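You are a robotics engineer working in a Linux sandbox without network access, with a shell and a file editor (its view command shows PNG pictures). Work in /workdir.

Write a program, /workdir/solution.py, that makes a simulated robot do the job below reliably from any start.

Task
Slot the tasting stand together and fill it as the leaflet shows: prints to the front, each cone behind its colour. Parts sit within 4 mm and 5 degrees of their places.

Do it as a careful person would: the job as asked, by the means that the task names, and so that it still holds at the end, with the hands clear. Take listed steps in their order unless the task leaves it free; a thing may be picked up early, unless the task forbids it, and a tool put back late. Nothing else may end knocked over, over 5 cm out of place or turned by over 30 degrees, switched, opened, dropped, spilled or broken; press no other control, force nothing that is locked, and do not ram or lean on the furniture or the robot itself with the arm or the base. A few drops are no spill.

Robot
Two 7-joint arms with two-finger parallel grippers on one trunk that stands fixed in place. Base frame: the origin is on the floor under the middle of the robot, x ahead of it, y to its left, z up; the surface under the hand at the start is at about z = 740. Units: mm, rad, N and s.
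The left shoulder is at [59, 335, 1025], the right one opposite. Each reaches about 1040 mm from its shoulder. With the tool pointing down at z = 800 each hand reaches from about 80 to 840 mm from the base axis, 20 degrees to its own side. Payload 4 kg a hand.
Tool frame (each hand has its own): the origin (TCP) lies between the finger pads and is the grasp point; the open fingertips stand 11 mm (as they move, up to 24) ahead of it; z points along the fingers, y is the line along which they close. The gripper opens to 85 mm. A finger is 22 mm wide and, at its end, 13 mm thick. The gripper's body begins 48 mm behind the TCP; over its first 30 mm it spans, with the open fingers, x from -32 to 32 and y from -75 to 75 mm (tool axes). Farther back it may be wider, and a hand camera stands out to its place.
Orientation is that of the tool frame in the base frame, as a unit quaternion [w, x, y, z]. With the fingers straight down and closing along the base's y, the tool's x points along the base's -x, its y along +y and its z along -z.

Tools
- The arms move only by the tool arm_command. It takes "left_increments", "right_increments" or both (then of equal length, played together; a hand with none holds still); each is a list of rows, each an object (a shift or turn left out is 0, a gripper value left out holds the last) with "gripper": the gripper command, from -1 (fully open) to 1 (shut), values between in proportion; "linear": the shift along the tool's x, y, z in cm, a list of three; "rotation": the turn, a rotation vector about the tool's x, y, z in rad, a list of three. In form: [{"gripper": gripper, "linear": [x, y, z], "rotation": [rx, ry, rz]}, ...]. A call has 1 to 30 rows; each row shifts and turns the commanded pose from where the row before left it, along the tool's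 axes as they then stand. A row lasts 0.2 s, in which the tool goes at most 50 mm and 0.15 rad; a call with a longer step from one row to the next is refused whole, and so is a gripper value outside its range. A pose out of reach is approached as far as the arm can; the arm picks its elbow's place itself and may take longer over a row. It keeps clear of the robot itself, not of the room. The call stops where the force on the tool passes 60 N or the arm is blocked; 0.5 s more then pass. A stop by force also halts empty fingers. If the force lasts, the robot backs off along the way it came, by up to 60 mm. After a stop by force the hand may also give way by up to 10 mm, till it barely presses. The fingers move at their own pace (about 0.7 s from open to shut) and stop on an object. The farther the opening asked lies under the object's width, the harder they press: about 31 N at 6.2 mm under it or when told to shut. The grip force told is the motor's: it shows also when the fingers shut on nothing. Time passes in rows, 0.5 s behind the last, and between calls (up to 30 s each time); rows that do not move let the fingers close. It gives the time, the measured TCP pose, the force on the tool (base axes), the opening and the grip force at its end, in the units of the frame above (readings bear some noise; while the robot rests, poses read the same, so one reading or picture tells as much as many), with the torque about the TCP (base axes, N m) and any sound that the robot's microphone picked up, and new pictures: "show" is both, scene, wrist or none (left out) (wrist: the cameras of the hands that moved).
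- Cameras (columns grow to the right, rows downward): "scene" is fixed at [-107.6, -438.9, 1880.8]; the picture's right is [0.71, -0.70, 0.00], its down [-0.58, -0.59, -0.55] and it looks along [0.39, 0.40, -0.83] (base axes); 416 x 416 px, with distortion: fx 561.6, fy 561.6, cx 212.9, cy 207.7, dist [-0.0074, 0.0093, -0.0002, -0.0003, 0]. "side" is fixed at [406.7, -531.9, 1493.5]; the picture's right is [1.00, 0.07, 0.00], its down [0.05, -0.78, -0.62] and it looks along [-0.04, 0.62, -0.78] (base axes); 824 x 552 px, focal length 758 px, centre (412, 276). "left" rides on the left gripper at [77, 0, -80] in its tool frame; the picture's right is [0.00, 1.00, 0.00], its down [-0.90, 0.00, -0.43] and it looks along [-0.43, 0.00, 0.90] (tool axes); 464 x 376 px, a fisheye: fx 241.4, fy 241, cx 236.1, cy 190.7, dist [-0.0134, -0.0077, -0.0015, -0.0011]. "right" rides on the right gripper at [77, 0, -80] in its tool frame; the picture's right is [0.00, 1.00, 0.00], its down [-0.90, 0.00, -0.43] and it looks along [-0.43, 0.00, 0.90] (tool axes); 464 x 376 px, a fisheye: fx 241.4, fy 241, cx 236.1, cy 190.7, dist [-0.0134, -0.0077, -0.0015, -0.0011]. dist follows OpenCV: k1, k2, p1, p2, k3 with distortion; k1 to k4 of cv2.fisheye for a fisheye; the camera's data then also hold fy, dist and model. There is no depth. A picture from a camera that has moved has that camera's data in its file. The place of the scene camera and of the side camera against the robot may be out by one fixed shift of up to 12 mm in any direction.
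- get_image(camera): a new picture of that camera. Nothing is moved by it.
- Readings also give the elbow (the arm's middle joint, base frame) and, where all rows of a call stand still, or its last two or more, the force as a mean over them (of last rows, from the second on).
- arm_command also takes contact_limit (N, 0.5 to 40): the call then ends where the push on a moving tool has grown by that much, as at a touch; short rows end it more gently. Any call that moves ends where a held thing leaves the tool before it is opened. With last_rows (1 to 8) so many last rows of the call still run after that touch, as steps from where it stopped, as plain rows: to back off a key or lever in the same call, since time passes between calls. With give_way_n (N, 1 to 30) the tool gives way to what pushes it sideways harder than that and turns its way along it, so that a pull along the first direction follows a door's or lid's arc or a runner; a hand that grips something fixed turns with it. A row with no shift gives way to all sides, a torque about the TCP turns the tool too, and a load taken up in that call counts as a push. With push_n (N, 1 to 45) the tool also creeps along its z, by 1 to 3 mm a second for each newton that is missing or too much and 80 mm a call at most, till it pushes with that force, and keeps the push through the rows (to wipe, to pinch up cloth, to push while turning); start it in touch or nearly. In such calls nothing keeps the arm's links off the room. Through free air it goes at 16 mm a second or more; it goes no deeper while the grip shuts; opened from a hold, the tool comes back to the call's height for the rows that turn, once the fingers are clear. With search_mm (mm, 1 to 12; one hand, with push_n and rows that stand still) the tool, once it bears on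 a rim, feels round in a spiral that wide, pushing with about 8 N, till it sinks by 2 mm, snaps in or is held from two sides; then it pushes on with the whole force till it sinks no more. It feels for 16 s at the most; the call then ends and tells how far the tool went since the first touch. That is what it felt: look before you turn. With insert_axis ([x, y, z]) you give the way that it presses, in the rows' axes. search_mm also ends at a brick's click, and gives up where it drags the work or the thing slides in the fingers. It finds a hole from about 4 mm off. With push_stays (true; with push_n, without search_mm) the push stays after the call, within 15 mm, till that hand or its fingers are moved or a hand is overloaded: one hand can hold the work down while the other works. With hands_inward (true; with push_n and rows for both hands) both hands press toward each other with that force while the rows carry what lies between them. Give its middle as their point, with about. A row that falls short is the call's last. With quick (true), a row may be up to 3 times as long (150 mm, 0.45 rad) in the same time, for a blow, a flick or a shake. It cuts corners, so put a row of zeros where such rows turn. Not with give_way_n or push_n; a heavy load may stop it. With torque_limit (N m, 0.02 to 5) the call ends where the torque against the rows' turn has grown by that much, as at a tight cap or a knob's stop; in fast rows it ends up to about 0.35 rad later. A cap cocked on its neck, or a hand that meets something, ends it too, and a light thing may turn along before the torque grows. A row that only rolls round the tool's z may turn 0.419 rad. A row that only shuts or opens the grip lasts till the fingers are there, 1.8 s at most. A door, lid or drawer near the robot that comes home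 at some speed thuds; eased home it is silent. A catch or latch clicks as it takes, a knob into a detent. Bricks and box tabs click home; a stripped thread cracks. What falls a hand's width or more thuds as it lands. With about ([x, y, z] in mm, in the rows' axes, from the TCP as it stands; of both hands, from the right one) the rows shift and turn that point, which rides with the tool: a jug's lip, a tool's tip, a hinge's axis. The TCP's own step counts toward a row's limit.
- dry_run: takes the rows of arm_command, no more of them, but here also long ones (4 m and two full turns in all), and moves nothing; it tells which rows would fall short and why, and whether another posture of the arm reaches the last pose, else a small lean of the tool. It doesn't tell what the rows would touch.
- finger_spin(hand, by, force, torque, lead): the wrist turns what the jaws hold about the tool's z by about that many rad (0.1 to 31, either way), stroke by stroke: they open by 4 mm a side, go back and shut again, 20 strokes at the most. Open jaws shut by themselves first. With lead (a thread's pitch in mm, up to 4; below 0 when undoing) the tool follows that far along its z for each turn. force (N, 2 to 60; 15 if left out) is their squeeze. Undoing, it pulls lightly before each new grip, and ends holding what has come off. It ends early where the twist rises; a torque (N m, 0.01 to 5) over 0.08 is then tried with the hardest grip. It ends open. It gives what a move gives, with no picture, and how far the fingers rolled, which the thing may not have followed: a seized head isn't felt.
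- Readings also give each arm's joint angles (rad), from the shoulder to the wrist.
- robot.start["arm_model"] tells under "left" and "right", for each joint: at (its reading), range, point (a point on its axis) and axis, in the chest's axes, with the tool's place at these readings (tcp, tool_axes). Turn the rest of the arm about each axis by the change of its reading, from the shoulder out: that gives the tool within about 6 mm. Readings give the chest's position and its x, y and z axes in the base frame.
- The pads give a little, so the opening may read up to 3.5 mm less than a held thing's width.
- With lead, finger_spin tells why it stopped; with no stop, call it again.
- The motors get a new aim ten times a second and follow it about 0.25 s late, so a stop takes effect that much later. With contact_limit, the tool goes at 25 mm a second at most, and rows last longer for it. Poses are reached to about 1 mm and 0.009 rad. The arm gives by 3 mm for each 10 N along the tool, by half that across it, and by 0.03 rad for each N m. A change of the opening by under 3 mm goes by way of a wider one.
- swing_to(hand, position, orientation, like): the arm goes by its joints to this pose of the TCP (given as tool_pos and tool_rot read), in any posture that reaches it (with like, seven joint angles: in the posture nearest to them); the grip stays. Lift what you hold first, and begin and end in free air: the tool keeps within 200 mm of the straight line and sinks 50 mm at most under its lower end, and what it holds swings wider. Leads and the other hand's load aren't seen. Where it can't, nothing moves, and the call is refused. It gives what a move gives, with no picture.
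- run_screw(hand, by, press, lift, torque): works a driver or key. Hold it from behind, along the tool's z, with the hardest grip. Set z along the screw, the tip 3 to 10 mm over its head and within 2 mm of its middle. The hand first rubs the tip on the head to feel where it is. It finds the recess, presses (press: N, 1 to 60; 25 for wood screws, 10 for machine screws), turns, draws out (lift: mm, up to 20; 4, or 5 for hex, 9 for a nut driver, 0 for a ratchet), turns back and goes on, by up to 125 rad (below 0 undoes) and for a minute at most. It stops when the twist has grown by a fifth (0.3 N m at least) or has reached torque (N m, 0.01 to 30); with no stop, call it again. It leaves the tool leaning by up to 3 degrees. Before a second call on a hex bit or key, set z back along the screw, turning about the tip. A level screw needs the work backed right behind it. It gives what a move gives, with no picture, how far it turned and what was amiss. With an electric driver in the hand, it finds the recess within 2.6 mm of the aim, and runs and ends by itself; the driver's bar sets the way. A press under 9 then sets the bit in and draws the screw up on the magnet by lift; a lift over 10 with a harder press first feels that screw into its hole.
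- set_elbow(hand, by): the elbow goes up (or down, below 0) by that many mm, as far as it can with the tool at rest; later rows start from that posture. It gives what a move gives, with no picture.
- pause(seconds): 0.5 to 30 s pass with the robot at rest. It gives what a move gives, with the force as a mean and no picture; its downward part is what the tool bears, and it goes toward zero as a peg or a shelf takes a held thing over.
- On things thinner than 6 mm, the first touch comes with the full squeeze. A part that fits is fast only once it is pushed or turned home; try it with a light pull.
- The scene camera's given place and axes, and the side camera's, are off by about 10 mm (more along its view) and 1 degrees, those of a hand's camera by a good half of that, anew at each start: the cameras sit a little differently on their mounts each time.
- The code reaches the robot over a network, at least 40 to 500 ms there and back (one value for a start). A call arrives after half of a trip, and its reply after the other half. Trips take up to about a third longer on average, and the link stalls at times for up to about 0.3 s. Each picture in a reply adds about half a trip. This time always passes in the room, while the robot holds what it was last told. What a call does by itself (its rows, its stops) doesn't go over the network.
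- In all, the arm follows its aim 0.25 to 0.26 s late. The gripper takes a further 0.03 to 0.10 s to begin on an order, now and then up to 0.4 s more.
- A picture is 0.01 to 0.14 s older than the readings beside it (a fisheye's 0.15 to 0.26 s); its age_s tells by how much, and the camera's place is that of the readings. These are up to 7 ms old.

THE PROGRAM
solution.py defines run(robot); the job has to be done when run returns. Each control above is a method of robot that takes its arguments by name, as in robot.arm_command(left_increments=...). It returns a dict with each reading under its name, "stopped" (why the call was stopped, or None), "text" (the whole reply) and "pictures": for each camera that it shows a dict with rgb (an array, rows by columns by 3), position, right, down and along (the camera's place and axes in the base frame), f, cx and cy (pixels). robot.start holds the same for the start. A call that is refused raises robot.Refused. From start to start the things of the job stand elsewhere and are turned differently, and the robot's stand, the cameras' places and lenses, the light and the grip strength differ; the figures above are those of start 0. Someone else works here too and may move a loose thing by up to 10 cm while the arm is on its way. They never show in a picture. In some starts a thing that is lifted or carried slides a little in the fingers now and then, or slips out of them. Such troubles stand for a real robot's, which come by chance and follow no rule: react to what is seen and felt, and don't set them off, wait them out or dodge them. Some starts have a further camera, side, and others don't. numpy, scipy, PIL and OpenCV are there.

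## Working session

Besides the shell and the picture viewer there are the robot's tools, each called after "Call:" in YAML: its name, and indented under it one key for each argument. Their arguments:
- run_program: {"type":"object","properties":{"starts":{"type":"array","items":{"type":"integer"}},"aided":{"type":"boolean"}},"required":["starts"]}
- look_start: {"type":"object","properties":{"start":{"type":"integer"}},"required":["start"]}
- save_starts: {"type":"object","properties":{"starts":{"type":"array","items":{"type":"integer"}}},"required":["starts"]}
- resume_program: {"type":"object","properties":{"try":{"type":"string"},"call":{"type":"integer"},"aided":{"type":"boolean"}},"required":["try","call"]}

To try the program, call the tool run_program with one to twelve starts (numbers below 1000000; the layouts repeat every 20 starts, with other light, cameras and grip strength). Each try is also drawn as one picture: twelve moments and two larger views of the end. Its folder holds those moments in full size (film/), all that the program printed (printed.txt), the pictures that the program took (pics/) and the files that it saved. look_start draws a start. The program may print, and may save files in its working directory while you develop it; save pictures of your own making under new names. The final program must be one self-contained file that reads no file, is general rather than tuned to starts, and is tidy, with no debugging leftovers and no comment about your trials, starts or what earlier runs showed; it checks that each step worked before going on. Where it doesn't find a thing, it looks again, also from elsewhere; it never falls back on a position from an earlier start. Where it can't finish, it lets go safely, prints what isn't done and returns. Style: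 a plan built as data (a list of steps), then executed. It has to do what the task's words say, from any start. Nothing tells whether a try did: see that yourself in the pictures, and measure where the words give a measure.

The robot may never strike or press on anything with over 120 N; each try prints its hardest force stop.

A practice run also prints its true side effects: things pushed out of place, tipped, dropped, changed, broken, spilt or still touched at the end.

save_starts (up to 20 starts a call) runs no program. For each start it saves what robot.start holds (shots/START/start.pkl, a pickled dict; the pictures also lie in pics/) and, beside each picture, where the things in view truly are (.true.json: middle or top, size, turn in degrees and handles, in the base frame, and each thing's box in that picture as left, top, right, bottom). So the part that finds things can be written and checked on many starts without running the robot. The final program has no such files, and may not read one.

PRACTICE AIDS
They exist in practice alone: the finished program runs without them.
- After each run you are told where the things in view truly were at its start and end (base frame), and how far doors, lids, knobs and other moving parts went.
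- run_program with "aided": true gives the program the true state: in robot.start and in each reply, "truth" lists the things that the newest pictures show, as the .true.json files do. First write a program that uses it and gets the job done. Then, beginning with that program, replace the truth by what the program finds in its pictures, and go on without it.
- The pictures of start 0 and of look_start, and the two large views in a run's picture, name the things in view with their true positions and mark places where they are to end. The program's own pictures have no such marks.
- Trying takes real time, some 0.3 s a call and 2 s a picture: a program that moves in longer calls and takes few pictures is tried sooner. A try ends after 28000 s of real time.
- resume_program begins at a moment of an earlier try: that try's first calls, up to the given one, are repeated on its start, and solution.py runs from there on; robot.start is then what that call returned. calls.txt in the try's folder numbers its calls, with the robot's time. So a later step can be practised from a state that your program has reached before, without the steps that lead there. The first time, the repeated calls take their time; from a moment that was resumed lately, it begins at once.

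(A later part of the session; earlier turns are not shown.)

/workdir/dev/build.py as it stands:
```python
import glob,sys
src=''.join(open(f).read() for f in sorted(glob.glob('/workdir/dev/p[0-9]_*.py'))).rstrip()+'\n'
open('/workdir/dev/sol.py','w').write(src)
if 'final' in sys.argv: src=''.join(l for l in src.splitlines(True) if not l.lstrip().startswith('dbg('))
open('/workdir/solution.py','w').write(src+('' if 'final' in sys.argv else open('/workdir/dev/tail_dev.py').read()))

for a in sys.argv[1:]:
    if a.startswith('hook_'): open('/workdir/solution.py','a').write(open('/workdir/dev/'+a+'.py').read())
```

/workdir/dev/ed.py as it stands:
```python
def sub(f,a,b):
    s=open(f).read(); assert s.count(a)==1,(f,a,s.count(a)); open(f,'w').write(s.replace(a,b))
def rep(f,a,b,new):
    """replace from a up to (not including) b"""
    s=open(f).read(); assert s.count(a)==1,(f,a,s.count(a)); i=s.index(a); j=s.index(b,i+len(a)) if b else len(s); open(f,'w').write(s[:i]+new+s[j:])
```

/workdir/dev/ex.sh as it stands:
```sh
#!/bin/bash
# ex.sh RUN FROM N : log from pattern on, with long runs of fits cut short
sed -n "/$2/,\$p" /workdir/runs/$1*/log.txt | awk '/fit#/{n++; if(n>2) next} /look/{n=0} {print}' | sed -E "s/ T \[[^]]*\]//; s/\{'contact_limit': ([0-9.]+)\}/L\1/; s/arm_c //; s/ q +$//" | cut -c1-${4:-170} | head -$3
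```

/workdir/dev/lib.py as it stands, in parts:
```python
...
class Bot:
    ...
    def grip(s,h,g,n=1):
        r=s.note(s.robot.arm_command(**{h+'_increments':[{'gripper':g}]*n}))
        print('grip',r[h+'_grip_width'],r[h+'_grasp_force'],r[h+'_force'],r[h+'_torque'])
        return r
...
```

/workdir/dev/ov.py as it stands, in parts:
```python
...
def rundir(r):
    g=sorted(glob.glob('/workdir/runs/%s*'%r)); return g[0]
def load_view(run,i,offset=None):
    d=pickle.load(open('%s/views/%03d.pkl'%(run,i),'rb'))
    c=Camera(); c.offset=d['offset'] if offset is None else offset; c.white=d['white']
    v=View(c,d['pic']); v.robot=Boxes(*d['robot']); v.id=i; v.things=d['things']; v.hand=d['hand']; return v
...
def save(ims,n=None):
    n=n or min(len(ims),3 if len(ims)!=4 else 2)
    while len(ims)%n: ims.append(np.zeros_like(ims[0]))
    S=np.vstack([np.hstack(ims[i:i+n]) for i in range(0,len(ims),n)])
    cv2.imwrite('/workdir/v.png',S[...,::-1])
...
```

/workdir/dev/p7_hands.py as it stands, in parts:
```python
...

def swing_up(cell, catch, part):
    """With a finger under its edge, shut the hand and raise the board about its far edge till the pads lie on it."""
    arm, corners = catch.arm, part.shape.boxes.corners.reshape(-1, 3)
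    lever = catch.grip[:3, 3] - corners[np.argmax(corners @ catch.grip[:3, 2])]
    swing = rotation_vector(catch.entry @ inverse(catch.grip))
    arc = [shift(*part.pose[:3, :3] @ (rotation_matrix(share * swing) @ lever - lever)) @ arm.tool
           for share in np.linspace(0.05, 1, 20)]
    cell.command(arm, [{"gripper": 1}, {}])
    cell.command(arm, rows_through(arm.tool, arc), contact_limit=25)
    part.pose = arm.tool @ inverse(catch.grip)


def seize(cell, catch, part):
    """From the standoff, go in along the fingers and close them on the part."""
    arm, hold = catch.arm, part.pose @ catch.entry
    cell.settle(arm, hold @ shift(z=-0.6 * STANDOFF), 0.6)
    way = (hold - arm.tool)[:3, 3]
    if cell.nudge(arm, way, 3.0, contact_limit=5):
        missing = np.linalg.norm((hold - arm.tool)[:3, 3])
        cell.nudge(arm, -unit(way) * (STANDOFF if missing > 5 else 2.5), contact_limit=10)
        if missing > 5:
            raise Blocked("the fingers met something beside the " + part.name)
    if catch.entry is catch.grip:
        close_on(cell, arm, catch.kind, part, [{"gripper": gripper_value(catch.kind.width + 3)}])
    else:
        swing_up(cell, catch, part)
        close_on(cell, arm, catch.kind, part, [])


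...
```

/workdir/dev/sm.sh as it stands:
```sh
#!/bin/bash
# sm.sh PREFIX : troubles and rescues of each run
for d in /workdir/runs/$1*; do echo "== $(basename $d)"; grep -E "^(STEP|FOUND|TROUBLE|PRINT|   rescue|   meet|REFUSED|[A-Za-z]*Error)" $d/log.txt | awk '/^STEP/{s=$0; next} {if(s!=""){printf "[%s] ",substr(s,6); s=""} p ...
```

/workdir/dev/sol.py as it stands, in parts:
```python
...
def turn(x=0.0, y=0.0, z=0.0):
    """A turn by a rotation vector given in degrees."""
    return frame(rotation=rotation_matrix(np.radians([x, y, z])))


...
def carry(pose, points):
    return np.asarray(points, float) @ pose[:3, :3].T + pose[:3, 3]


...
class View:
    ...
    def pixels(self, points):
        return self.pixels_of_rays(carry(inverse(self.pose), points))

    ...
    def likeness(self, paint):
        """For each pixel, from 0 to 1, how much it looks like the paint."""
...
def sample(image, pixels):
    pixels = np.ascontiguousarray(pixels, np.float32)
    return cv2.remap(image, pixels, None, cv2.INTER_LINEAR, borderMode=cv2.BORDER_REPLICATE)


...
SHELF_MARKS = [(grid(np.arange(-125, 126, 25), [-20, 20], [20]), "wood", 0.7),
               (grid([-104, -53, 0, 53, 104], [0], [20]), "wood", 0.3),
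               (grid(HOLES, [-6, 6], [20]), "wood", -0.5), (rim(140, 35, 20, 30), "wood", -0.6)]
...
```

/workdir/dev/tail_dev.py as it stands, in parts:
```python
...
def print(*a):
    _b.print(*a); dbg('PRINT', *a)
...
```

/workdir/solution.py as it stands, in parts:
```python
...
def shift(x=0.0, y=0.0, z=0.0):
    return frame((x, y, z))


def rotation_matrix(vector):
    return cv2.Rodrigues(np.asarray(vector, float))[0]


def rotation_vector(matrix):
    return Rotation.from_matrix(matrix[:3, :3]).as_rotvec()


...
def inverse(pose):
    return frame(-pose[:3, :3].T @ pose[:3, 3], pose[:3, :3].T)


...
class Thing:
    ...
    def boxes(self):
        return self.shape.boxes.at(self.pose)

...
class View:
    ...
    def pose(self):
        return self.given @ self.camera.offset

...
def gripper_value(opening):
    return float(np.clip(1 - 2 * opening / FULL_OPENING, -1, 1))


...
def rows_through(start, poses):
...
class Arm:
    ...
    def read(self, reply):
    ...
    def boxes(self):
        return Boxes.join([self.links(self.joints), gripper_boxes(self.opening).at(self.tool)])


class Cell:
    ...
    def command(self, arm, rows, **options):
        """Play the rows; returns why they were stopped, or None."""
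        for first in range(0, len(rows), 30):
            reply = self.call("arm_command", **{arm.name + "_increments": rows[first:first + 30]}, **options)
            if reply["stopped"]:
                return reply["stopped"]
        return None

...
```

```bash
cd /workdir/dev; ./sm.sh 029 150; ./ex.sh 029_start61 "   rescue" 70 190
```

```text
== 029_start60

[sign board] LOST | F [524.38 338.4 826.54] [-0. 0. 1.]
[inspect] PRINT The stand is built and filled.
== 029_start61

[sign board] LOST | F [530.62 330.43 766.53] [-0.99 -0.11 0. ] |  rescue left [(6.0, array([-118., 0., 60.]), array([1., 0., 0.])), (6.0, array([0., 0., 95.]), array([0., 0., -1.]))] | Moved("the sign board isn't where it was") | F [536.02 298.8 766.86] [-0.99 -0.11 0.01] | Trouble('no hand can take the sign board to its place') | F [535.8 298.66 766.73] [-0.99 -0.11 0.01] |  rescue left [(6.0, array([-85., 0., 115.]), array([0.26, 0. , -0.97]))] | Moved("the sign board isn't where it was") | F [551.97 307.57 766.62] [-0.98 -0.18 -0. ] |  rescue left [(6.0, array([121., 0., 14.]), array([-1., 0., 0.])), (6.0, array([0., 0., 95.]), array([0., 0., -1.]))] |  meet 6.1 1.2
[inspect] PRINT The stand is built and filled.
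== 029_start63

[cone shelf] LOST | F [422.27 224.68 758.3 ] [0.07 0.02 1. ]
[sign board] LOST | F [758.16 290.78 742.55] [0.99 0.14 -0. ] | Trouble('no hand can take the sign board to its place') | F [757.75 290.77 742.81] [0.99 0.14 -0. ] | Trouble('no hand can take the sign board to its place') | F [757.71 290.75 742.83] [0.99 0.14 -0. ] | Trouble('no hand can take the sign board to its place') | F [757.65 290.93 742.78] [0.99 0.14 -0. ] | Trouble('no hand can take the sign board to its place') | PRINT Stopped: no hand can take the sign board to its place. | PRINT Not in place: sign board.
== 029_start64

[sign board] LOST | F [623.37 248.11 755.8 ] [0.94 -0.27 -0.2 ] |  rescue left [(6.0, array([-120., 0., 17.]), array([0.5 , 0. , 0.87])), (6.0, array([4., 0., 96.]), array([0.26, 0. , -0.97]))] |  meet 22.3 7.3 |  meet 33.2 0.8 |  meet 9.9 4.0
[inspect] PRINT The stand is built and filled.
== 029_start65

[sign board] LOST | F [612.72 247.73 845.24] [-0. 0. 1.]
[inspect] PRINT The stand is built and filled.
== 029_start66

[sign board] LOST | F [486.09 232.59 832.99] [-0.33 -0.22 0.92] |  rescue left [(6.0, array([-10., 0., 103.]), array([0.26, 0. , -0.97]))]
[inspect] PRINT The stand is built and filled.
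== 029_start69

[sign board] LOST | F [599.22 257.35 827.06] [0.06 0.01 1. ]
[inspect] PRINT The stand is built and filled.
== 029_start70

[sign board] LOST | F [555.51 146.91 826.58] [0.05 -0.01 1. ]
[inspect] PRINT The stand is built and filled.
   rescue left [(6.0, array([-118.,    0.,   60.]), array([1., 0., 0.])), (6.0, array([ 0.,  0., 95.]), array([ 0.,  0., -1.]))]
#174 518s l 2  [583.1, 418.6, 977.1] F [0.8, -0.9, 0.0] w 38.6 0.0
#175 524s l 25  [535.1, 494.7, 826.4] F [0.3, -0.3, -0.8] w 38.6 0.0 q [-0.8, 1.0, -0.2, 1.3, -0.5, 1.3, 0.8] 
#176 525s l 2  [535.2, 494.7, 826.5] F [0.7, 0.5, 0.0] w 38.6 0.1
look 50 left [535.2 495.0 826.1|6.3 t40.1]
  fit#202 sign board [46, 47, 48, 49, 50] [610.7 339.1 766.3|-83.9 t90.0] d [-0.1 -0.1  0.   0.1  0.  -0.1] 0.93/142 0.96/135 0.84/144 0.95/148 0.95/127
  fit#203 sign board [50] [610.7 339.1 766.3|-83.8 t90.0] d [-0. -0.  0.  0.  0. -0.] 0.95/128
#177 528s l 5 L6 [533.3, 479.0, 811.1] F [-1.3, -0.4, -0.2] w 38.6 0.1
#178 529s l 3 L6 [535.5, 478.4, 809.6] F [0.0, 0.9, 0.2] w 38.6 0.0
#179 533s l 14 L5 [538.6, 453.7, 781.3] F [0.7, -0.3, 0.3] w 38.6 0.0 q [-0.7, 1.0, -0.2, 1.4, -0.5, 1.1, 0.8] 
#180 534s l 2  [537.8, 453.3, 779.7] F [-0.5, 0.5, 0.2] w 0.3 22.6 q  stopped in row 2 (left hand): the held thing left the tool; the commanded pose is now the measured one
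#181 545s l 20 L25 [548.1, 354.7, 990.7] F [0.9, 1.0, 0.4] w 0.3 22.8 q [-0.6, 0.6, -0.3, 1.4, -0.5, 1.3, 0.5] 
#182 546s l 4  [548.1, 354.9, 990.5] F [-0.1, -0.3, -0.6] w 0.3 22.5
#183 548s l 2  [548.0, 354.9, 990.5] F [-0.2, 0.2, -0.3] w 39.1 0.1
TROUBLE Moved("the sign board isn't where it was")
#184 552s l 17  [289.9, 637.3, 1091.2] F [0.2, 0.9, 0.7] w 39.1 0.0 q [-0.8, 0.2, 0.1, 1.5, -0.0, 1.5, 0.1] 
#185 554s l 2  [289.8, 637.3, 1091.3] F [0.2, -0.5, 0.3] w 85.1 0.1
#186 560s l 29  [609.5, 266.8, 1043.5] F [-0.1, 0.6, 0.5] w 85.1 0.0 q [-0.2, 0.8, -0.6, 0.8, 0.3, 1.8, 2.3] 
#187 562s l 2  [609.5, 266.9, 1043.7] F [-0.2, 1.1, 0.0] w 85.1 0.0
look 51 left [609.8 266.9 1043.7|-150.2 t9.9]
#188 564s l 10  [472.2, 270.1, 1014.0] F [0.1, -0.4, 0.0] w 85.1 0.1 q [-0.6, 0.1, -0.9, 1.9, 0.3, 0.8, 2.7] 
#189 566s l 2  [472.2, 270.2, 1014.1] F [-0.7, 0.0, -0.1] w 85.1 0.0
look 52 left [472.1 270.5 1014.0|-179.8 t19.8]
#190 569s l 11  [577.9, 161.3, 976.5] F [0.3, -0.5, 0.7] w 85.1 0.0 q [0.3, 0.7, -0.3, 1.2, 0.5, 1.4, 1.2] 
#191 570s l 2  [577.7, 161.4, 976.8] F [-0.1, 0.0, -0.4] w 85.1 0.1
look 53 left [577.9 161.3 976.6|-110.1 t19.9]
#192 576s l 21  [558.0, 439.9, 924.2] F [0.4, -0.6, -0.2] w 85.1 0.1 q [-1.0, 0.9, -0.6, 1.5, -0.6, 1.2, 2.1] 
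#193 577s l 2  [558.1, 440.0, 924.4] F [0.1, -0.5, 0.0] w 85.1 0.0
look 54 left [558.2 440.4 924.0|-69.5 t57.9]
STRAY sign board [51, 52, 53, 54] [616.78 270.08 770.  ]
   hunt [1.45 1.44 1.12 1.07 1.05 1.01 0.99 0.97 0.97 0.96]
  fit#204 sign board [51, 52, 53, 54] [616.5 268.4 880.1|-84.5 t89.4] d [ 1.9  0.6  0.4 -0.5 -0.1 -0.1] 0.15/135 0.21/121 0.13/100 0.26/137
  fit#205 sign board [51, 52, 53, 54] [617.3 -25.6 798.0|-84.4 t0.3] d [ 2.4 -1.6 -0.9  0.  -0.3 -0.4] 0.05/73 0.22/64 0.15/39 0.31/75
FOUND sign board [536.02 298.8  766.86] [-0.99 -0.11  0.01]
TROUBLE Trouble('no hand can take the sign board to its place')
#194 612s l 25  [287.7, 637.1, 1089.3] F [0.5, 1.2, -0.3] w 85.1 0.1 q [-1.0, 0.2, -0.1, 1.5, 0.0, 1.4, 0.0] 
#195 619s l 29  [610.4, 306.6, 1047.9] F [-0.1, -0.4, 0.8] w 85.1 0.0 q [-0.3, 0.8, -0.8, 0.8, 0.4, 1.8, 2.3] 
#196 620s l 2  [610.3, 306.8, 1047.9] F [-0.3, 0.0, 0.7] w 85.1 0.1
look 55 left [610.3 306.9 1047.8|-149.9 t10.2]
#197 623s l 7  [515.8, 258.3, 974.4] F [0.7, -1.0, -0.4] w 85.1 0.0
#198 624s l 2  [515.9, 258.2, 974.5] F [0.7, 0.4, -0.4] w 85.1 0.0
look 56 left [516.0 258.2 974.3|-155.2 t20.1]
#199 626s l 8  [576.0, 199.9, 976.4] F [-0.6, -0.1, -0.2] w 85.1 0.0
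#200 627s l 2  [575.9, 200.0, 976.7] F [-0.2, -0.2, 0.0] w 85.1 0.2
look 57 left [576.1 200.0 976.7|-110.0 t20.0]
#201 634s l 30  [578.1, 415.5, 976.2] F [-0.5, -0.4, 0.2] w 85.1 0.0 q [-0.3, 0.6, 0.1, 1.4, -0.4, 1.2, -1.4] 
#202 636s l 2  [578.1, 415.5, 976.1] F [0.1, -0.3, -0.2] w 85.1 0.1
look 58 left [578.2 415.9 975.8|109.8 t20.0]
STRAY sign board [55, 56, 57, 58] [616.1 307.6 770. ]
   hunt [1.53 1.53 1.33 1.24 1.16 1.08 1.07 1.07 1.05 1.03]
  fit#262 sign board [55, 56, 57, 58] [615.9 307.5 766.1|96.3 t89.5] d [-0.1  0.1  0.2  0.  -0.   0.2] 0.93/139 0.85/131 0.85/141 0.82/135
  fit#263 sign board [55, 56, 57, 58] [617.2 -25.6 799.4|-84.7 t0.6] d [ 2.4 -1.6  0.5 -0.1  0.6 -0.7] 0.11/61 0.36/28 0.11/27 0.21/56
FOUND sign board [535.8  298.66 766.73] [-0.99 -0.11  0.01]
   rescue left [(6.0, array([-85.,   0., 115.]), array([ 0.26,  0.  , -0.97]))]
#203 667s l 2  [578.1, 415.5, 976.2] F [0.1, 0.5, 0.0] w 37.9 0.0
#204 674s l 30  [468.2, 195.2, 888.9] F [-0.5, -0.4, 0.0] w 37.9 0.0 q [0.5, 0.4, -0.3, 2.3, 1.5, 0.7, -0.8] 
#205 676s l 4  [467.3, 196.3, 829.0] F [-0.1, 0.3, 0.6] w 37.9 0.1
#206 677s l 2  [467.2, 196.4, 828.9] F [-0.3, -0.1, 0.7] w 37.9 0.1
look 59 left [467.0 196.4 828.9|-68.5 t39.5]
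  fit#320 sign board [55, 56, 57, 58, 59] [615.7 307.7 766.9|96.2 t89.9] d [ 0.2 -0.8  0.2 -0.6  0.1  0.3] 0.92/141 0.84/135 0.87/143 0.75/142 0.84/96
  fit#321 sign board [59] [615.7 307.7 766.9|96.1 t89.9] d [ 0. -0.  0. -0.  0. -0.] 0.84/96
#207 679s l 6 L6 [484.8, 199.2, 809.2] F [0.3, -0.4, 0.2] w 37.9 0.0
#208 681s l 3 L6 [483.0, 200.7, 810.2] F [-0.4, -0.3, 0.6] w 37.9 0.1
#209 684s l 15 L5 [505.3, 209.1, 782.5] F [-0.5, -1.4, 0.5] w 37.9 0.0 q [0.5, 0.8, -0.2, 2.3, 2.0, 0.8, -1.3] 
#210 686s l 2  [504.8, 208.3, 784.9] F [-0.9, -0.9, 1.0] w 0.0 22.1 q  stopped in row 2 (left hand): the held thing left the tool; the commanded pose is now the measured one
#211 693s l 20 L25 [567.2, 235.3, 928.8] F [0.4, -1.2, 0.3] w 0.0 22.5 q [0.3, 0.4, -0.2, 2.1, 1.3, 0.6, -0.4] 
#212 695s l 4  [566.9, 235.3, 928.5] F [0.4, 0.0, 1.1] w 0.0 21.7
#213 696s l 2  [566.9, 235.3, 928.6] F [-0.7, 0.4, 0.8] w 38.0 0.2
TROUBLE Moved("the sign board isn't where it was")
#214 702s l 22  [288.3, 638.6, 1090.7] F [-0.1, 0.0, 0.3] w 38.0 0.0 q [-0.7, 0.2, 0.3, 1.5, -0.1, 1.4, 0.1] 
```

```bash
cd /workdir/dev; export OMP_NUM_THREADS=1; python3 - <<'EOF'
from ed import *
rep('p7_hands.py','def swing_up(cell, catch, part):','def seize(cell','''def swing_up(cell, catch, part):
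    """With a finger under its edge, raise the board about its far edge till it lies along the pads.

    The fingers narrow as it comes into line; squeezed while it is askew, it would slip out.
    """
    arm, corners = catch.arm, part.shape.boxes.corners.reshape(-1, 3)
    lever = catch.grip[:3, 3] - corners[np.argmax(corners @ catch.grip[:3, 2])]
    swing, offset = rotation_vector(catch.entry @ inverse(catch.grip)), (catch.grip - catch.entry)[:3, 3]
    ways = [rotation_matrix(share * swing) @ lever - lever + share * offset for share in np.linspace(0.05, 1, 20)]
    rows = rows_through(arm.tool, [shift(*part.pose[:3, :3] @ way) @ arm.tool for way in ways])
    for row, opening in zip(rows[1::4], np.linspace(catch.kind.gape, catch.kind.width + 3, 6)[1:]):
        row["gripper"] = gripper_value(opening)
    cell.command(arm, rows, contact_limit=25)
    part.pose = arm.tool @ inverse(catch.grip)


''')
EOF
python3 build.py hook_drop hook_sign; python3 -c "import ast;ast.parse(open('/workdir/solution.py').read())"
```

```text
(no output)
```

Call:
run_program:
  starts: [61,60,64,65,62,72]

```text
start 61: the program ran to its end; ended at 605 s after 205 calls; force stops 0; side effects: none; picture: runs/030_start61/film.png
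truly, at the start (base frame, mm): stand plinth middle [550.0, -31.0, 752.0], turned -84.0 degrees; side board middle [539.0, 325.0, 795.0], turned -83.0 degrees; side board middle [581.0, 330.0, 795.0], turned -83.0 degrees; label rail middle [497.0, 320.0, 771.0], turned -83.0 degrees; sign board middle [622.0, 335.0, 813.0], turned -83.0 degrees; cone shelf middle [377.0, 233.0, 757.0], turned -102.0 degrees; red sample cone middle [544.0, -280.0, 806.0], turned -96.0 degrees; yellow sample cone middle [392.0, -264.0, 806.0], turned -96.0 degrees; green sample cone middle [619.0, -287.0, 806.0], turned -96.0 degrees; blue sample cone middle [468.0, -272.0, 806.0], turned -96.0 degrees; toothpick pot middle [404.0, -19.0, 769.0], turned 77.0 degrees; cone carrier middle [506.0, -276.0, 782.0], turned -96.0 degrees; board rest middle [560.0, 328.0, 752.0], turned -83.0 degrees; shelf rest middle [377.0, 233.0, 747.0], turned -102.0 degrees; leaflet middle [791.0, 2.0, 873.0], turned -90.0 degrees; seed jar middle [421.0, 500.0, 763.0], turned -90.0 degrees
truly, at the end (base frame, mm): stand plinth middle [551.0, -31.0, 752.0], turned -84.0 degrees; side board middle [582.0, -143.0, 798.0], turned 7.0 degrees; side board middle [556.0, 86.0, 798.0], turned -173.0 degrees; label rail middle [519.0, -34.0, 824.0], turned -83.0 degrees; sign board middle [618.0, -23.0, 866.0], turned -84.0 degrees; cone shelf middle [569.0, -29.0, 842.0], turned 96.0 degrees; red sample cone middle [544.0, -280.0, 806.0], turned -96.0 degrees; yellow sample cone middle [392.0, -264.0, 806.0], turned -96.0 degrees; green sample cone middle [619.0, -287.0, 806.0], turned -96.0 degrees; blue sample cone middle [468.0, -272.0, 806.0], turned -96.0 degrees; toothpick pot middle [404.0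, -19.0, 769.0], turned 77.0 degrees; pink snack pot middle [380.0, 610.0, 765.0], turned -88.0 degrees; red snack pot middle [380.0, 723.0, 765.0], turned -87.0 degrees; red scrap tray middle [389.0, -725.0, 751.0], turned -90.0 degrees; seed jar middle [421.0, 500.0, 763.0], turned -90.0 degrees; press arm middle [566.0, -595.0, 827.0], turned -90.0 degrees
The stand is built and filled.

start 60: the program ran to its end; ended at 873 s after 244 calls; force stops 0; side effects: none; picture: runs/030_start60/film.png
truly, at the start (base frame, mm): stand plinth middle [402.0, -10.0, 752.0], turned -92.0 degrees; side board middle [447.0, 304.0, 795.0], turned -75.0 degrees; side board middle [487.0, 315.0, 795.0], turned -75.0 degrees; label rail middle [406.0, 293.0, 771.0], turned -75.0 degrees; sign board middle [528.0, 326.0, 813.0], turned -75.0 degrees; cone shelf middle [261.0, 316.0, 757.0], turned -86.0 degrees; red sample cone middle [451.0, -218.0, 806.0], turned -83.0 degrees; yellow sample cone middle [300.0, -237.0, 806.0], turned -83.0 degrees; green sample cone middle [526.0, -209.0, 806.0], turned -83.0 degrees; blue sample cone middle [375.0, -228.0, 806.0], turned -83.0 degrees; toothpick pot middle [529.0, -5.0, 769.0], turned -116.0 degrees; board rest middle [467.0, 309.0, 752.0], turned -75.0 degrees; cone carrier middle [413.0, -223.0, 782.0], turned -83.0 degrees; leaflet middle [697.0, -15.0, 873.0], turned -92.0 degrees; shelf rest middle [261.0, 316.0, 747.0], turned -86.0 degrees; cover knob middle [506.0, 500.0, 753.0], turned 90.0 degrees
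truly, at the end (base frame, mm): stand plinth middle [402.0, -10.0, 752.0], turned -92.0 degrees; side board middle [417.0, -125.0, 798.0], turned -2.0 degrees; side board middle [424.0, 105.0, 798.0], turned -2.0 degrees; label rail middle [371.0, -9.0, 824.0], turned -92.0 degrees; sign board middle [469.0, 297.0, 767.0], turned -75.0 degrees; cone shelf middle [421.0, -10.0, 842.0], turned -92.0 degrees; red sample cone middle [451.0, -218.0, 806.0], turned -83.0 degrees; yellow sample cone middle [300.0, -237.0, 806.0], turned -83.0 degrees; green sample cone middle [526.0, -209.0, 806.0], turned -83.0 degrees; blue sample cone middle [375.0, -228.0, 806.0], turned -83.0 degrees; toothpick pot middle [529.0, -5.0, 769.0], turned -116.0 degrees; press arm middle [466.0, -595.0, 827.0], turned -90.0 degrees; pink snack pot middle [280.0, 610.0, 765.0], turned -88.0 degrees; cloth cover middle [466.0, -610.0, 798.0], turned -90.0 degrees; red snack pot middle [280.0, 722.0, 765.0], turned -87.0 degrees; teal snack pot middle [393.0, 609.0, 765.0], turned -94.0 degrees
Stopped: the sign board isn't where it was.
Not in place: sign board.

start 64: the program ran to its end; ended at 656 s after 194 calls; force stops 0; side effects: none; picture: runs/030_start64/film.png
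truly, at the start (base frame, mm): stand plinth middle [502.0, -74.0, 752.0], turned -98.0 degrees; side board middle [482.0, 262.0, 795.0], turned -92.0 degrees; side board middle [524.0, 261.0, 795.0], turned -92.0 degrees; label rail middle [440.0, 263.0, 771.0], turned -92.0 degrees; sign board middle [566.0, 259.0, 813.0], turned -92.0 degrees; cone shelf middle [321.0, 263.0, 757.0], turned -81.0 degrees; red sample cone middle [467.0, -315.0, 806.0], turned -93.0 degrees; yellow sample cone middle [316.0, -308.0, 806.0], turned -93.0 degrees; green sample cone middle [543.0, -318.0, 806.0], turned -93.0 degrees; blue sample cone middle [392.0, -312.0, 806.0], turned -93.0 degrees; toothpick pot middle [323.0, -132.0, 769.0], turned 104.0 degrees; cone carrier middle [430.0, -313.0, 782.0], turned -93.0 degrees; board rest middle [503.0, 261.0, 752.0], turned -92.0 degrees; shelf rest middle [321.0, 263.0, 747.0], turned -81.0 degrees; seed jar middle [371.0, 450.0, 763.0], turned -90.0 degrees; leaflet middle [742.0, -43.0, 873.0], turned -88.0 degrees
truly, at the end (base frame, mm): stand plinth middle [502.0, -74.0, 752.0], turned -98.0 degrees; side board middle [505.0, -191.0, 798.0], turned -8.0 degrees; side board middle [535.0, 37.0, 798.0], turned 172.0 degrees; label rail middle [471.0, -70.0, 824.0], turned -98.0 degrees; sign board middle [570.0, -84.0, 866.0], turned -98.0 degrees; cone shelf middle [521.0, -77.0, 842.0], turned -98.0 degrees; red sample cone middle [467.0, -315.0, 806.0], turned -93.0 degrees; yellow sample cone middle [316.0, -308.0, 806.0], turned -93.0 degrees; green sample cone middle [543.0, -318.0, 806.0], turned -93.0 degrees; blue sample cone middle [392.0, -312.0, 806.0], turned -93.0 degrees; toothpick pot middle [323.0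, -132.0, 769.0], turned 104.0 degrees; red snack pot middle [330.0, 673.0, 765.0], turned -87.0 degrees; pink snack pot middle [330.0, 560.0, 765.0], turned -88.0 degrees; press arm middle [516.0, -645.0, 827.0], turned -90.0 degrees; blue snack pot middle [330.0, 784.0, 765.0], turned -94.0 degrees; burnt heating bar middle [336.0, -495.0, 756.0], turned -90.0 degrees
The stand is built and filled.

start 65: the program ran to its end; ended at 615 s after 204 calls; force stops 0; side effects: none; picture: runs/030_start65/film.png
truly, at the start (base frame, mm): stand plinth middle [580.0, -11.0, 752.0], turned -88.0 degrees; side board middle [516.0, 288.0, 795.0], turned -82.0 degrees; side board middle [557.0, 294.0, 795.0], turned -82.0 degrees; label rail middle [474.0, 282.0, 771.0], turned -82.0 degrees; sign board middle [599.0, 300.0, 813.0], turned -82.0 degrees; cone shelf middle [370.0, 212.0, 757.0], turned -101.0 degrees; red sample cone middle [568.0, -278.0, 806.0], turned -96.0 degrees; yellow sample cone middle [417.0, -263.0, 806.0], turned -96.0 degrees; green sample cone middle [644.0, -285.0, 806.0], turned -96.0 degrees; blue sample cone middle [492.0, -270.0, 806.0], turned -96.0 degrees; toothpick pot middle [432.0, -51.0, 769.0], turned 36.0 degrees; cone carrier middle [530.0, -274.0, 782.0], turned -96.0 degrees; shelf rest middle [370.0, 212.0, 747.0], turned -101.0 degrees; board rest middle [537.0, 291.0, 752.0], turned -82.0 degrees; burnt heating bar middle [386.0, -445.0, 756.0], turned -90.0 degrees; card rest middle [386.0, -445.0, 746.0], turned -90.0 degrees
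truly, at the end (base frame, mm): stand plinth middle [580.0, -11.0, 752.0], turned -88.0 degrees; side board middle [603.0, -126.0, 798.0], turned -178.0 degrees; side board middle [594.0, 104.0, 798.0], turned -178.0 degrees; label rail middle [549.0, -12.0, 824.0], turned -88.0 degrees; sign board middle [649.0, -9.0, 866.0], turned -88.0 degrees; cone shelf middle [598.0, -11.0, 842.0], turned -88.0 degrees; red sample cone middle [568.0, -278.0, 806.0], turned -96.0 degrees; yellow sample cone middle [417.0, -263.0, 806.0], turned -96.0 degrees; green sample cone middle [644.0, -285.0, 806.0], turned -96.0 degrees; blue sample cone middle [492.0, -270.0, 806.0], turned -96.0 degrees; toothpick pot middle [432.0, -51.0, 769.0], turned 36.0 degrees; pink snack pot middle [380.0, 610.0, 765.0], turned -88.0 degrees; red snack pot middle [380.0, 723.0, 765.0], turned -87.0 degrees; red scrap tray middle [389.0, -725.0, 751.0], turned -90.0 degrees; seed jar middle [421.0, 500.0, 763.0], turned -90.0 degrees; press arm middle [566.0, -595.0, 827.0], turned -90.0 degrees
The stand is built and filled.

start 62: the program ran to its end; ended at 726 s after 195 calls; force stops 0; side effects: none; picture: runs/030_start62/film.png
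truly, at the start (base frame, mm): stand plinth middle [403.0, -38.0, 752.0], turned -88.0 degrees; side board middle [416.0, 313.0, 795.0], turned -101.0 degrees; side board middle [458.0, 305.0, 795.0], turned -101.0 degrees; label rail middle [375.0, 320.0, 771.0], turned -101.0 degrees; sign board middle [499.0, 297.0, 813.0], turned -101.0 degrees; cone shelf middle [256.0, 296.0, 757.0], turned -89.0 degrees; red sample cone middle [439.0, -255.0, 806.0], turned -94.0 degrees; yellow sample cone middle [288.0, -244.0, 806.0], turned -94.0 degrees; green sample cone middle [515.0, -261.0, 806.0], turned -94.0 degrees; blue sample cone middle [364.0, -250.0, 806.0], turned -94.0 degrees; toothpick pot middle [274.0, -112.0, 769.0], turned 26.0 degrees; board rest middle [437.0, 309.0, 752.0], turned -101.0 degrees; cone carrier middle [402.0, -253.0, 782.0], turned -94.0 degrees; leaflet middle [679.0, -125.0, 873.0], turned -86.0 degrees; shelf rest middle [256.0, 296.0, 747.0], turned -89.0 degrees; cover knob middle [506.0, 500.0, 753.0], turned 90.0 degrees
truly, at the end (base frame, mm): stand plinth middle [403.0, -38.0, 752.0], turned -88.0 degrees; side board middle [426.0, -152.0, 798.0], turned 2.0 degrees; side board middle [417.0, 78.0, 798.0], turned -178.0 degrees; label rail middle [372.0, -39.0, 824.0], turned -88.0 degrees; sign board middle [581.0, 222.0, 743.0], turned -105.0 degrees; cone shelf middle [422.0, -37.0, 842.0], turned -88.0 degrees; red sample cone middle [439.0, -255.0, 806.0], turned -94.0 degrees; yellow sample cone middle [288.0, -244.0, 806.0], turned -94.0 degrees; green sample cone middle [515.0, -261.0, 806.0], turned -94.0 degrees; blue sample cone middle [364.0, -250.0, 806.0], turned -94.0 degrees; toothpick pot middle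 [274.0, -112.0, 769.0], turned 26.0 degrees; press arm middle [466.0, -595.0, 827.0], turned -90.0 degrees; pink snack pot middle [280.0, 610.0, 765.0], turned -88.0 degrees; cloth cover middle [466.0, -610.0, 798.0], turned -90.0 degrees; red snack pot middle [280.0, 723.0, 765.0], turned -87.0 degrees; teal snack pot middle [393.0, 610.0, 765.0], turned -94.0 degrees
Stopped: no hand can take the sign board to its place.
Not in place: sign board.

start 72: the program ran to its end; ended at 469 s after 140 calls; force stops 0; side effects: none; picture: runs/030_start72/film.png
truly, at the start (base frame, mm): stand plinth middle [519.0, -109.0, 752.0], turned -86.0 degrees; side board middle [487.0, 196.0, 795.0], turned -87.0 degrees; side board middle [529.0, 198.0, 795.0], turned -87.0 degrees; label rail middle [445.0, 195.0, 771.0], turned -87.0 degrees; sign board middle [571.0, 200.0, 813.0], turned -87.0 degrees; cone shelf middle [361.0, 199.0, 757.0], turned -97.0 degrees; red sample cone middle [487.0, -346.0, 806.0], turned -88.0 degrees; yellow sample cone middle [335.0, -351.0, 806.0], turned -88.0 degrees; green sample cone middle [563.0, -344.0, 806.0], turned -88.0 degrees; blue sample cone middle [411.0, -348.0, 806.0], turned -88.0 degrees; toothpick pot middle [385.0, -99.0, 769.0], turned -21.0 degrees; cone carrier middle [449.0, -347.0, 782.0], turned -88.0 degrees; board rest middle [508.0, 197.0, 752.0], turned -87.0 degrees; shelf rest middle [361.0, 199.0, 747.0], turned -97.0 degrees; leaflet middle [731.0, -139.0, 873.0], turned -90.0 degrees; cover knob middle [556.0, 400.0, 753.0], turned 90.0 degrees
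truly, at the end (base frame, mm): stand plinth middle [519.0, -109.0, 752.0], turned -86.0 degrees; side board middle [487.0, 196.0, 795.0], turned -87.0 degrees; side board middle [529.0, 198.0, 795.0], turned -87.0 degrees; label rail middle [445.0, 195.0, 771.0], turned -87.0 degrees; sign board middle [571.0, 200.0, 813.0], turned -87.0 degrees; cone shelf middle [361.0, 199.0, 757.0], turned -97.0 degrees; red sample cone middle [487.0, -346.0, 806.0], turned -88.0 degrees; yellow sample cone middle [335.0, -351.0, 806.0], turned -88.0 degrees; green sample cone middle [563.0, -344.0, 806.0], turned -88.0 degrees; blue sample cone middle [411.0, -348.0, 806.0], turned -88.0 degrees; toothpick pot middle [385.0, -99.0, 769.0], turned -21.0 degrees; red snack pot middle [330.0, 623.0, 765.0], turned -87.0 degrees; blue snack pot middle [330.0, 734.0, 765.0], turned -94.0 degrees; burnt heating bar middle [336.0, -545.0, 756.0], turned -90.0 degrees; press arm middle [516.0, -695.0, 827.0], turned -90.0 degrees; pink snack pot middle [330.0, 510.0, 765.0], turned -88.0 degrees
Stopped: can't find the cone shelf.
Not in place: all parts.
```

```bash
cd /workdir/dev; ./sm.sh 030 150; grep -vE "^#" /workdir/runs/030_start72/log.txt | cut -c1-210 | head -70
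```

```text
== 030_start60

[sign board] LOST | F [455.47 297.56 766.71] [-0.97 -0.26 0. ] |  rescue left [(6.0, array([118., 0., 34.]), array([-1., 0., 0.])), (6.0, array([0., 0., 95.]), array([0., 0., -1.]))] | Moved("the sign board isn't where it was") | F [452.73 305.7 766.79] [-0.97 -0.26 0.01] |  rescue left [(6.0, array([-118., 0., 89.]), array([0.97, 0. , -0.26])), (6.0, array([0., 0., 95.]), array([0., 0., -1.]))] | Moved("the sign board isn't where it was") | F [456.22 294.04 766.58] [-0.96 -0.27 0.01] |  rescue left [(6.0, array([-118., -0., 14.]), array([1., -0., 0.])), (6.0, array([0., 0., 95.]), array([0., 0., -1.]))] | Moved("the sign board isn't where it was") | F [458.09 285.44 766.94] [-0.97 -0.26 0.01] |  rescue left [(6.0, array([118., 0., 34.]), array([-1., 0., 0.])), (6.0, array([0., 0., 95.]), array([0., 0., -1.]))] | Moved("the sign board isn't where it was") | PRINT Stopped: the sign board isn't where it was. | PRINT Not in place: sign board.
== 030_start61

[sign board] LOST | F [622.43 349.61 826.97] [-0. 0. 1.]
[inspect] PRINT The stand is built and filled.
== 030_start62

[sign board] LOST | F [594.53 218.25 742.48] [0.97 -0.25 0.01] | Trouble('no hand can take the sign board to its place') | F [594.51 218.38 742.5 ] [0.97 -0.25 0.01] | Trouble('no hand can take the sign board to its place') | F [594.56 218.16 742.36] [0.97 -0.25 0.01] | Trouble('no hand can take the sign board to its place') | F [594.48 218.33 742.35] [0.97 -0.25 0.01] | Trouble('no hand can take the sign board to its place') | PRINT Stopped: no hand can take the sign board to its place. | PRINT Not in place: sign board.
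== 030_start64

[sign board] LOST | F [565.3 271.42 826.84] [-0. 0. 1.]
[inspect] PRINT The stand is built and filled.
== 030_start65

[sign board] LOST | F [526.97 260.5 767.4 ] [-0.99 -0.14 0.01] |  rescue right [(6.0, array([85., 0., 112.]), array([0., 0., -1.]))]
[inspect] PRINT The stand is built and filled.
== 030_start72
 | survey | survey | survey | PRINT Stopped: can't find the cone shelf. | PRINT Not in place: all parts.
look 0 left [400.4 191.2 1080.4|180.0 t10.0]
look 1 right [401.1 -188.1 1079.0|179.9 t10.0]
  search brown 0.74 [520.0 -116.0 740.0|92.0 t0.0] 0.6s
  fit#0 plinth [0, 1] [517.7 -113.8 740.0|93.6 t0.0] d [2.2 2.2 0.  0.  0.  1.6] 0.86/166 0.78/188
  fit#1 plinth [0, 1] [517.6 -113.9 740.0|-86.4 t0.0] d [-2.2 -2.3  0.  -0.  -0.   1.6] 1.00/174 0.99/176
look 2 left [469.9 -114.6 913.9|179.9 t15.1]
look 3 left [513.4 -53.3 915.3|-89.8 t25.2]
look 4 left [499.7 -205.4 924.0|-0.3 t9.9]
look 5 left [553.4 -21.8 921.2|0.2 t9.9]
look 6 left [467.1 -123.4 919.6|69.8 t19.9]
look 7 right [465.4 -115.6 917.9|179.8 t14.8]
look 8 right [517.3 -53.9 914.2|-89.7 t24.7]
look 9 right [499.5 -204.1 925.0|-0.2 t9.9]
look 10 right [551.9 -24.0 921.4|0.4 t9.6]
look 11 right [521.6 -159.9 917.9|89.6 t20.1]
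  fit#2 plinth [2, 3, 4, 5, 6, 7, 8, 9, 10, 11] [519.3 -109.1 740.0|-86.4 t0.0] d [-4.7  2.  -0.   0.   0.  -0. ] 0.85/204 0.99/193 1.00/190 0.91/204 0.99/160 0.97/204 1.00/161 1.00/189 0.91/198 1.00/177
  fit#3 plinth [2, 3, 4, 5, 6, 7, 8, 9, 10, 11] [519.3 -109.1 740.0|93.5 t0.0] d [ 4.7 -2.  -0.  -0.   0.  -0. ] 0.72/204 0.76/192 0.76/190 0.69/204 0.74/170 0.74/204 0.70/161 0.75/189 0.68/198 0.73/177
  search ink 0.82 [636.0 -137.1 740.0|-90.0 t0.0] 1.6s
  search red 0.90 [572.0 200.0 740.0|-88.0 t0.0] 6.9s
  fit#4 sign board [0, 1, 2, 3, 4, 5, 6, 7, 8, 9, 10, 11] [572.0 201.0 746.2|-87.6 t0.2] d [-1.   0.   0.2  0.2 -0.1  0.4] 0.95/101 0.84/56 0.78/46 0.00/0 0.88/33 0.88/52 0.96/28 0.92/39 0.00/0 0.81/32 0.90/50 
  search wood 0.39 [364.0 196.0 740.0|87.0 t0.0] 1.3s
look 12 left [465.7 254.9 1045.5|-149.9 t10.0]
  search wood 0.33 [360.0 192.0 740.0|84.0 t0.0] 1.3s
look 13 right [465.9 -262.9 1043.4|-150.0 t10.4]
  search wood 0.39 [360.0 196.0 740.0|84.0 t0.0] 1.6s
look 14 left [611.9 -6.4 1045.3|-90.0 t10.0]
  search wood 0.38 [364.0 196.0 740.0|87.0 t0.0] 1.7s
look 15 left [323.0 3.5 1044.6|149.8 t10.2]
  search wood 0.33 [360.0 192.0 740.0|84.0 t0.0] 1.8s
TROUBLE survey
look 16 right [397.7 -190.5 1080.7|-180.0 t10.4]
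look 17 left [398.1 189.4 1081.6|179.7 t9.8]
  search brown 0.67 [520.0 -108.0 740.0|92.0 t0.0] 0.4s
  fit#5 plinth [16, 17] [519.4 -109.5 740.0|93.5 t0.0] d [-1.5  0.7  0.  -0.  -0.   1.5] 0.82/157 0.84/143
  fit#6 plinth [16, 17] [519.4 -109.5 740.0|-86.5 t0.0] d [ 1.5 -0.7  0.   0.   0.   1.5] 1.00/162 0.97/153
look 18 left [468.7 -108.9 919.1|-179.9 t14.9]
look 19 left [521.9 -49.4 913.7|-90.0 t24.8]
look 20 left [501.2 -199.2 924.9|0.1 t10.3]
look 21 left [557.1 -18.1 918.0|-0.0 t10.2]
look 22 left [466.7 -120.0 920.2|70.0 t20.6]
look 23 right [468.5 -109.9 915.2|179.6 t15.1]
look 24 right [519.9 -51.5 912.5|-89.8 t25.3]
look 25 right [501.2 -198.3 924.1|0.1 t9.9]
look 26 right [554.7 -18.9 921.1|-0.1 t10.0]
look 27 right [520.6 -156.2 918.0|90.1 t20.1]
  fit#7 plinth [18, 19, 20, 21, 22, 23, 24, 25, 26, 27] [519.2 -109.1 739.9|-86.4 t0.0] d [-0.4 -0.1 -0.1  0.   0.   0.1] 0.94/204 1.00/191 1.00/190 0.92/204 1.00/158 0.93/203 1.00/161 1.00/188 0.93/198 1.00/16
  fit#8 plinth [18, 19, 20, 21, 22, 23, 24, 25, 26, 27] [519.1 -109.1 739.9|93.6 t0.0] d [ 0.4  0.2 -0.1 -0.  -0.   0.2] 0.73/204 0.76/191 0.75/190 0.69/204 0.75/168 0.62/202 0.71/160 0.75/188 0.70/198 0.70/162
  search ink 0.79 [636.1 -137.1 740.0|-90.0 t0.0] 1.5s
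  search red 0.94 [572.0 200.0 740.0|-88.0 t0.0] 5.9s
  fit#9 sign board [16, 17, 18, 19, 20, 21, 22, 23, 24, 25, 26, 27] [571.7 201.2 746.3|-87.6 t0.3] d [-1.3 -0.3  0.3  0.3 -0.   0.4] 0.79/58 0.99/100 0.79/47 0.00/0 0.88/34 0.96/52 0.93/29 0.79/39 0.00/0 0.75/2
  search wood 0.39 [360.0 192.0 740.0|84.0 t0.0] 1.2s
look 28 left [462.8 256.1 1045.4|-149.8 t10.0]
  search wood 0.34 [360.0 192.0 740.0|84.0 t0.0] 1.5s
look 29 right [466.9 -264.8 1044.8|-150.0 t10.2]
  search wood 0.41 [360.0 196.0 740.0|84.0 t0.0] 1.6s
look 30 left [616.4 -7.8 1041.6|-90.1 t10.3]
  search wood 0.41 [360.0 196.0 740.0|84.0 t0.0] 1.6s
look 31 left [315.6 6.6 1044.9|150.0 t10.0]
  search wood 0.36 [360.0 192.0 740.0|84.0 t0.0] 1.6s
TROUBLE survey
look 32 left [400.8 190.8 1080.5|179.9 t9.8]
look 33 right [401.9 -191.0 1080.2|179.8 t10.3]
  search brown 0.72 [520.0 -108.0 740.0|92.0 t0.0] 0.6s
  fit#10 plinth [32, 33] [519.2 -109.1 740.0|93.5 t0.0] d [-1.1  0.8 -0.   0.  -0.   1.5] 0.84/141 0.83/155
  fit#11 plinth [32, 33] [519.2 -109.1 740.0|-86.5 t0.0] d [ 1.1 -0.9 -0.  -0.   0.   1.5] 0.95/151 0.99/164
look 34 left [467.4 -108.0 914.3|179.9 t14.6]
look 35 left [518.1 -48.9 918.4|-90.3 t24.8]
look 36 left [501.4 -201.0 924.2|0.1 t9.9]
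look 37 left [556.4 -19.9 923.5|-0.4 t9.8]
look 38 left [467.0 -117.7 915.8|70.1 t19.9]
```

```bash
cd /workdir/dev; export OMP_NUM_THREADS=1; cat > t9.py <<'EOF'
from stray_test import *
run=rundir(sys.argv[1]); paint=sys.argv[2]; ims=[]
for i in map(int,sys.argv[3:]):
    v=load_view(run,i)
    ims+= [np.clip(v.rgb,0,255).astype(np.uint8), np.repeat((v.likeness(paint)*255).astype(np.uint8)[...,None],3,2)]
    bal=(cv2.GaussianBlur(v.rgb,(0,0),0.6)/v.camera.white).astype(np.float32); hsv=cv2.cvtColor(bal,cv2.COLOR_RGB2HSV)
    if paint=='wood':
        pose=shift(361,199,740)@turn(z=83); P=carry(pose,SHELF_MARKS[0][0]); px=v.pixels(P); c=sample(hsv,px[None])[0]
        print(i,v.hand,v.camera.white,np.percentile(c,[10,50,90],axis=0).T.round(2).tolist())
save(ims,4)
EOF
python3 t9.py 030_start72 wood 0 1 12 15; grep -h "search wood" /workdir/runs/02[2-9]*/log.txt | awk '{print $3}' | sort -n | uniq -c | head -20
```

```text
0 left [245.6  237.97 215.98] [[46.47, 49.73, 55.96], [0.26, 0.27, 0.32], [1.02, 1.04, 1.04]]
1 right [187.31 183.48 168.06] [[34.37, 35.29, 35.74], [0.36, 0.4, 0.42], [1.05, 1.11, 1.16]]
12 left [245.6  237.97 215.98] [[59.14, 66.52, 68.26], [0.21, 0.25, 0.27], [1.04, 1.07, 1.07]]
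15 left [245.6  237.97 215.98] [[66.68, 68.11, 69.98], [0.18, 0.21, 0.24], [1.06, 1.07, 1.07]]
      2 0.49
      3 0.51
      1 0.52
      1 0.53
      1 0.59
      1 0.61
      1 0.74
      1 0.79
      3 0.80
      2 0.82
      5 0.83
      3 0.84
      6 0.85
      7 0.86
      1 0.87
      4 0.88
      3 0.89
      5 0.90
      3 0.91
      4 0.92
```

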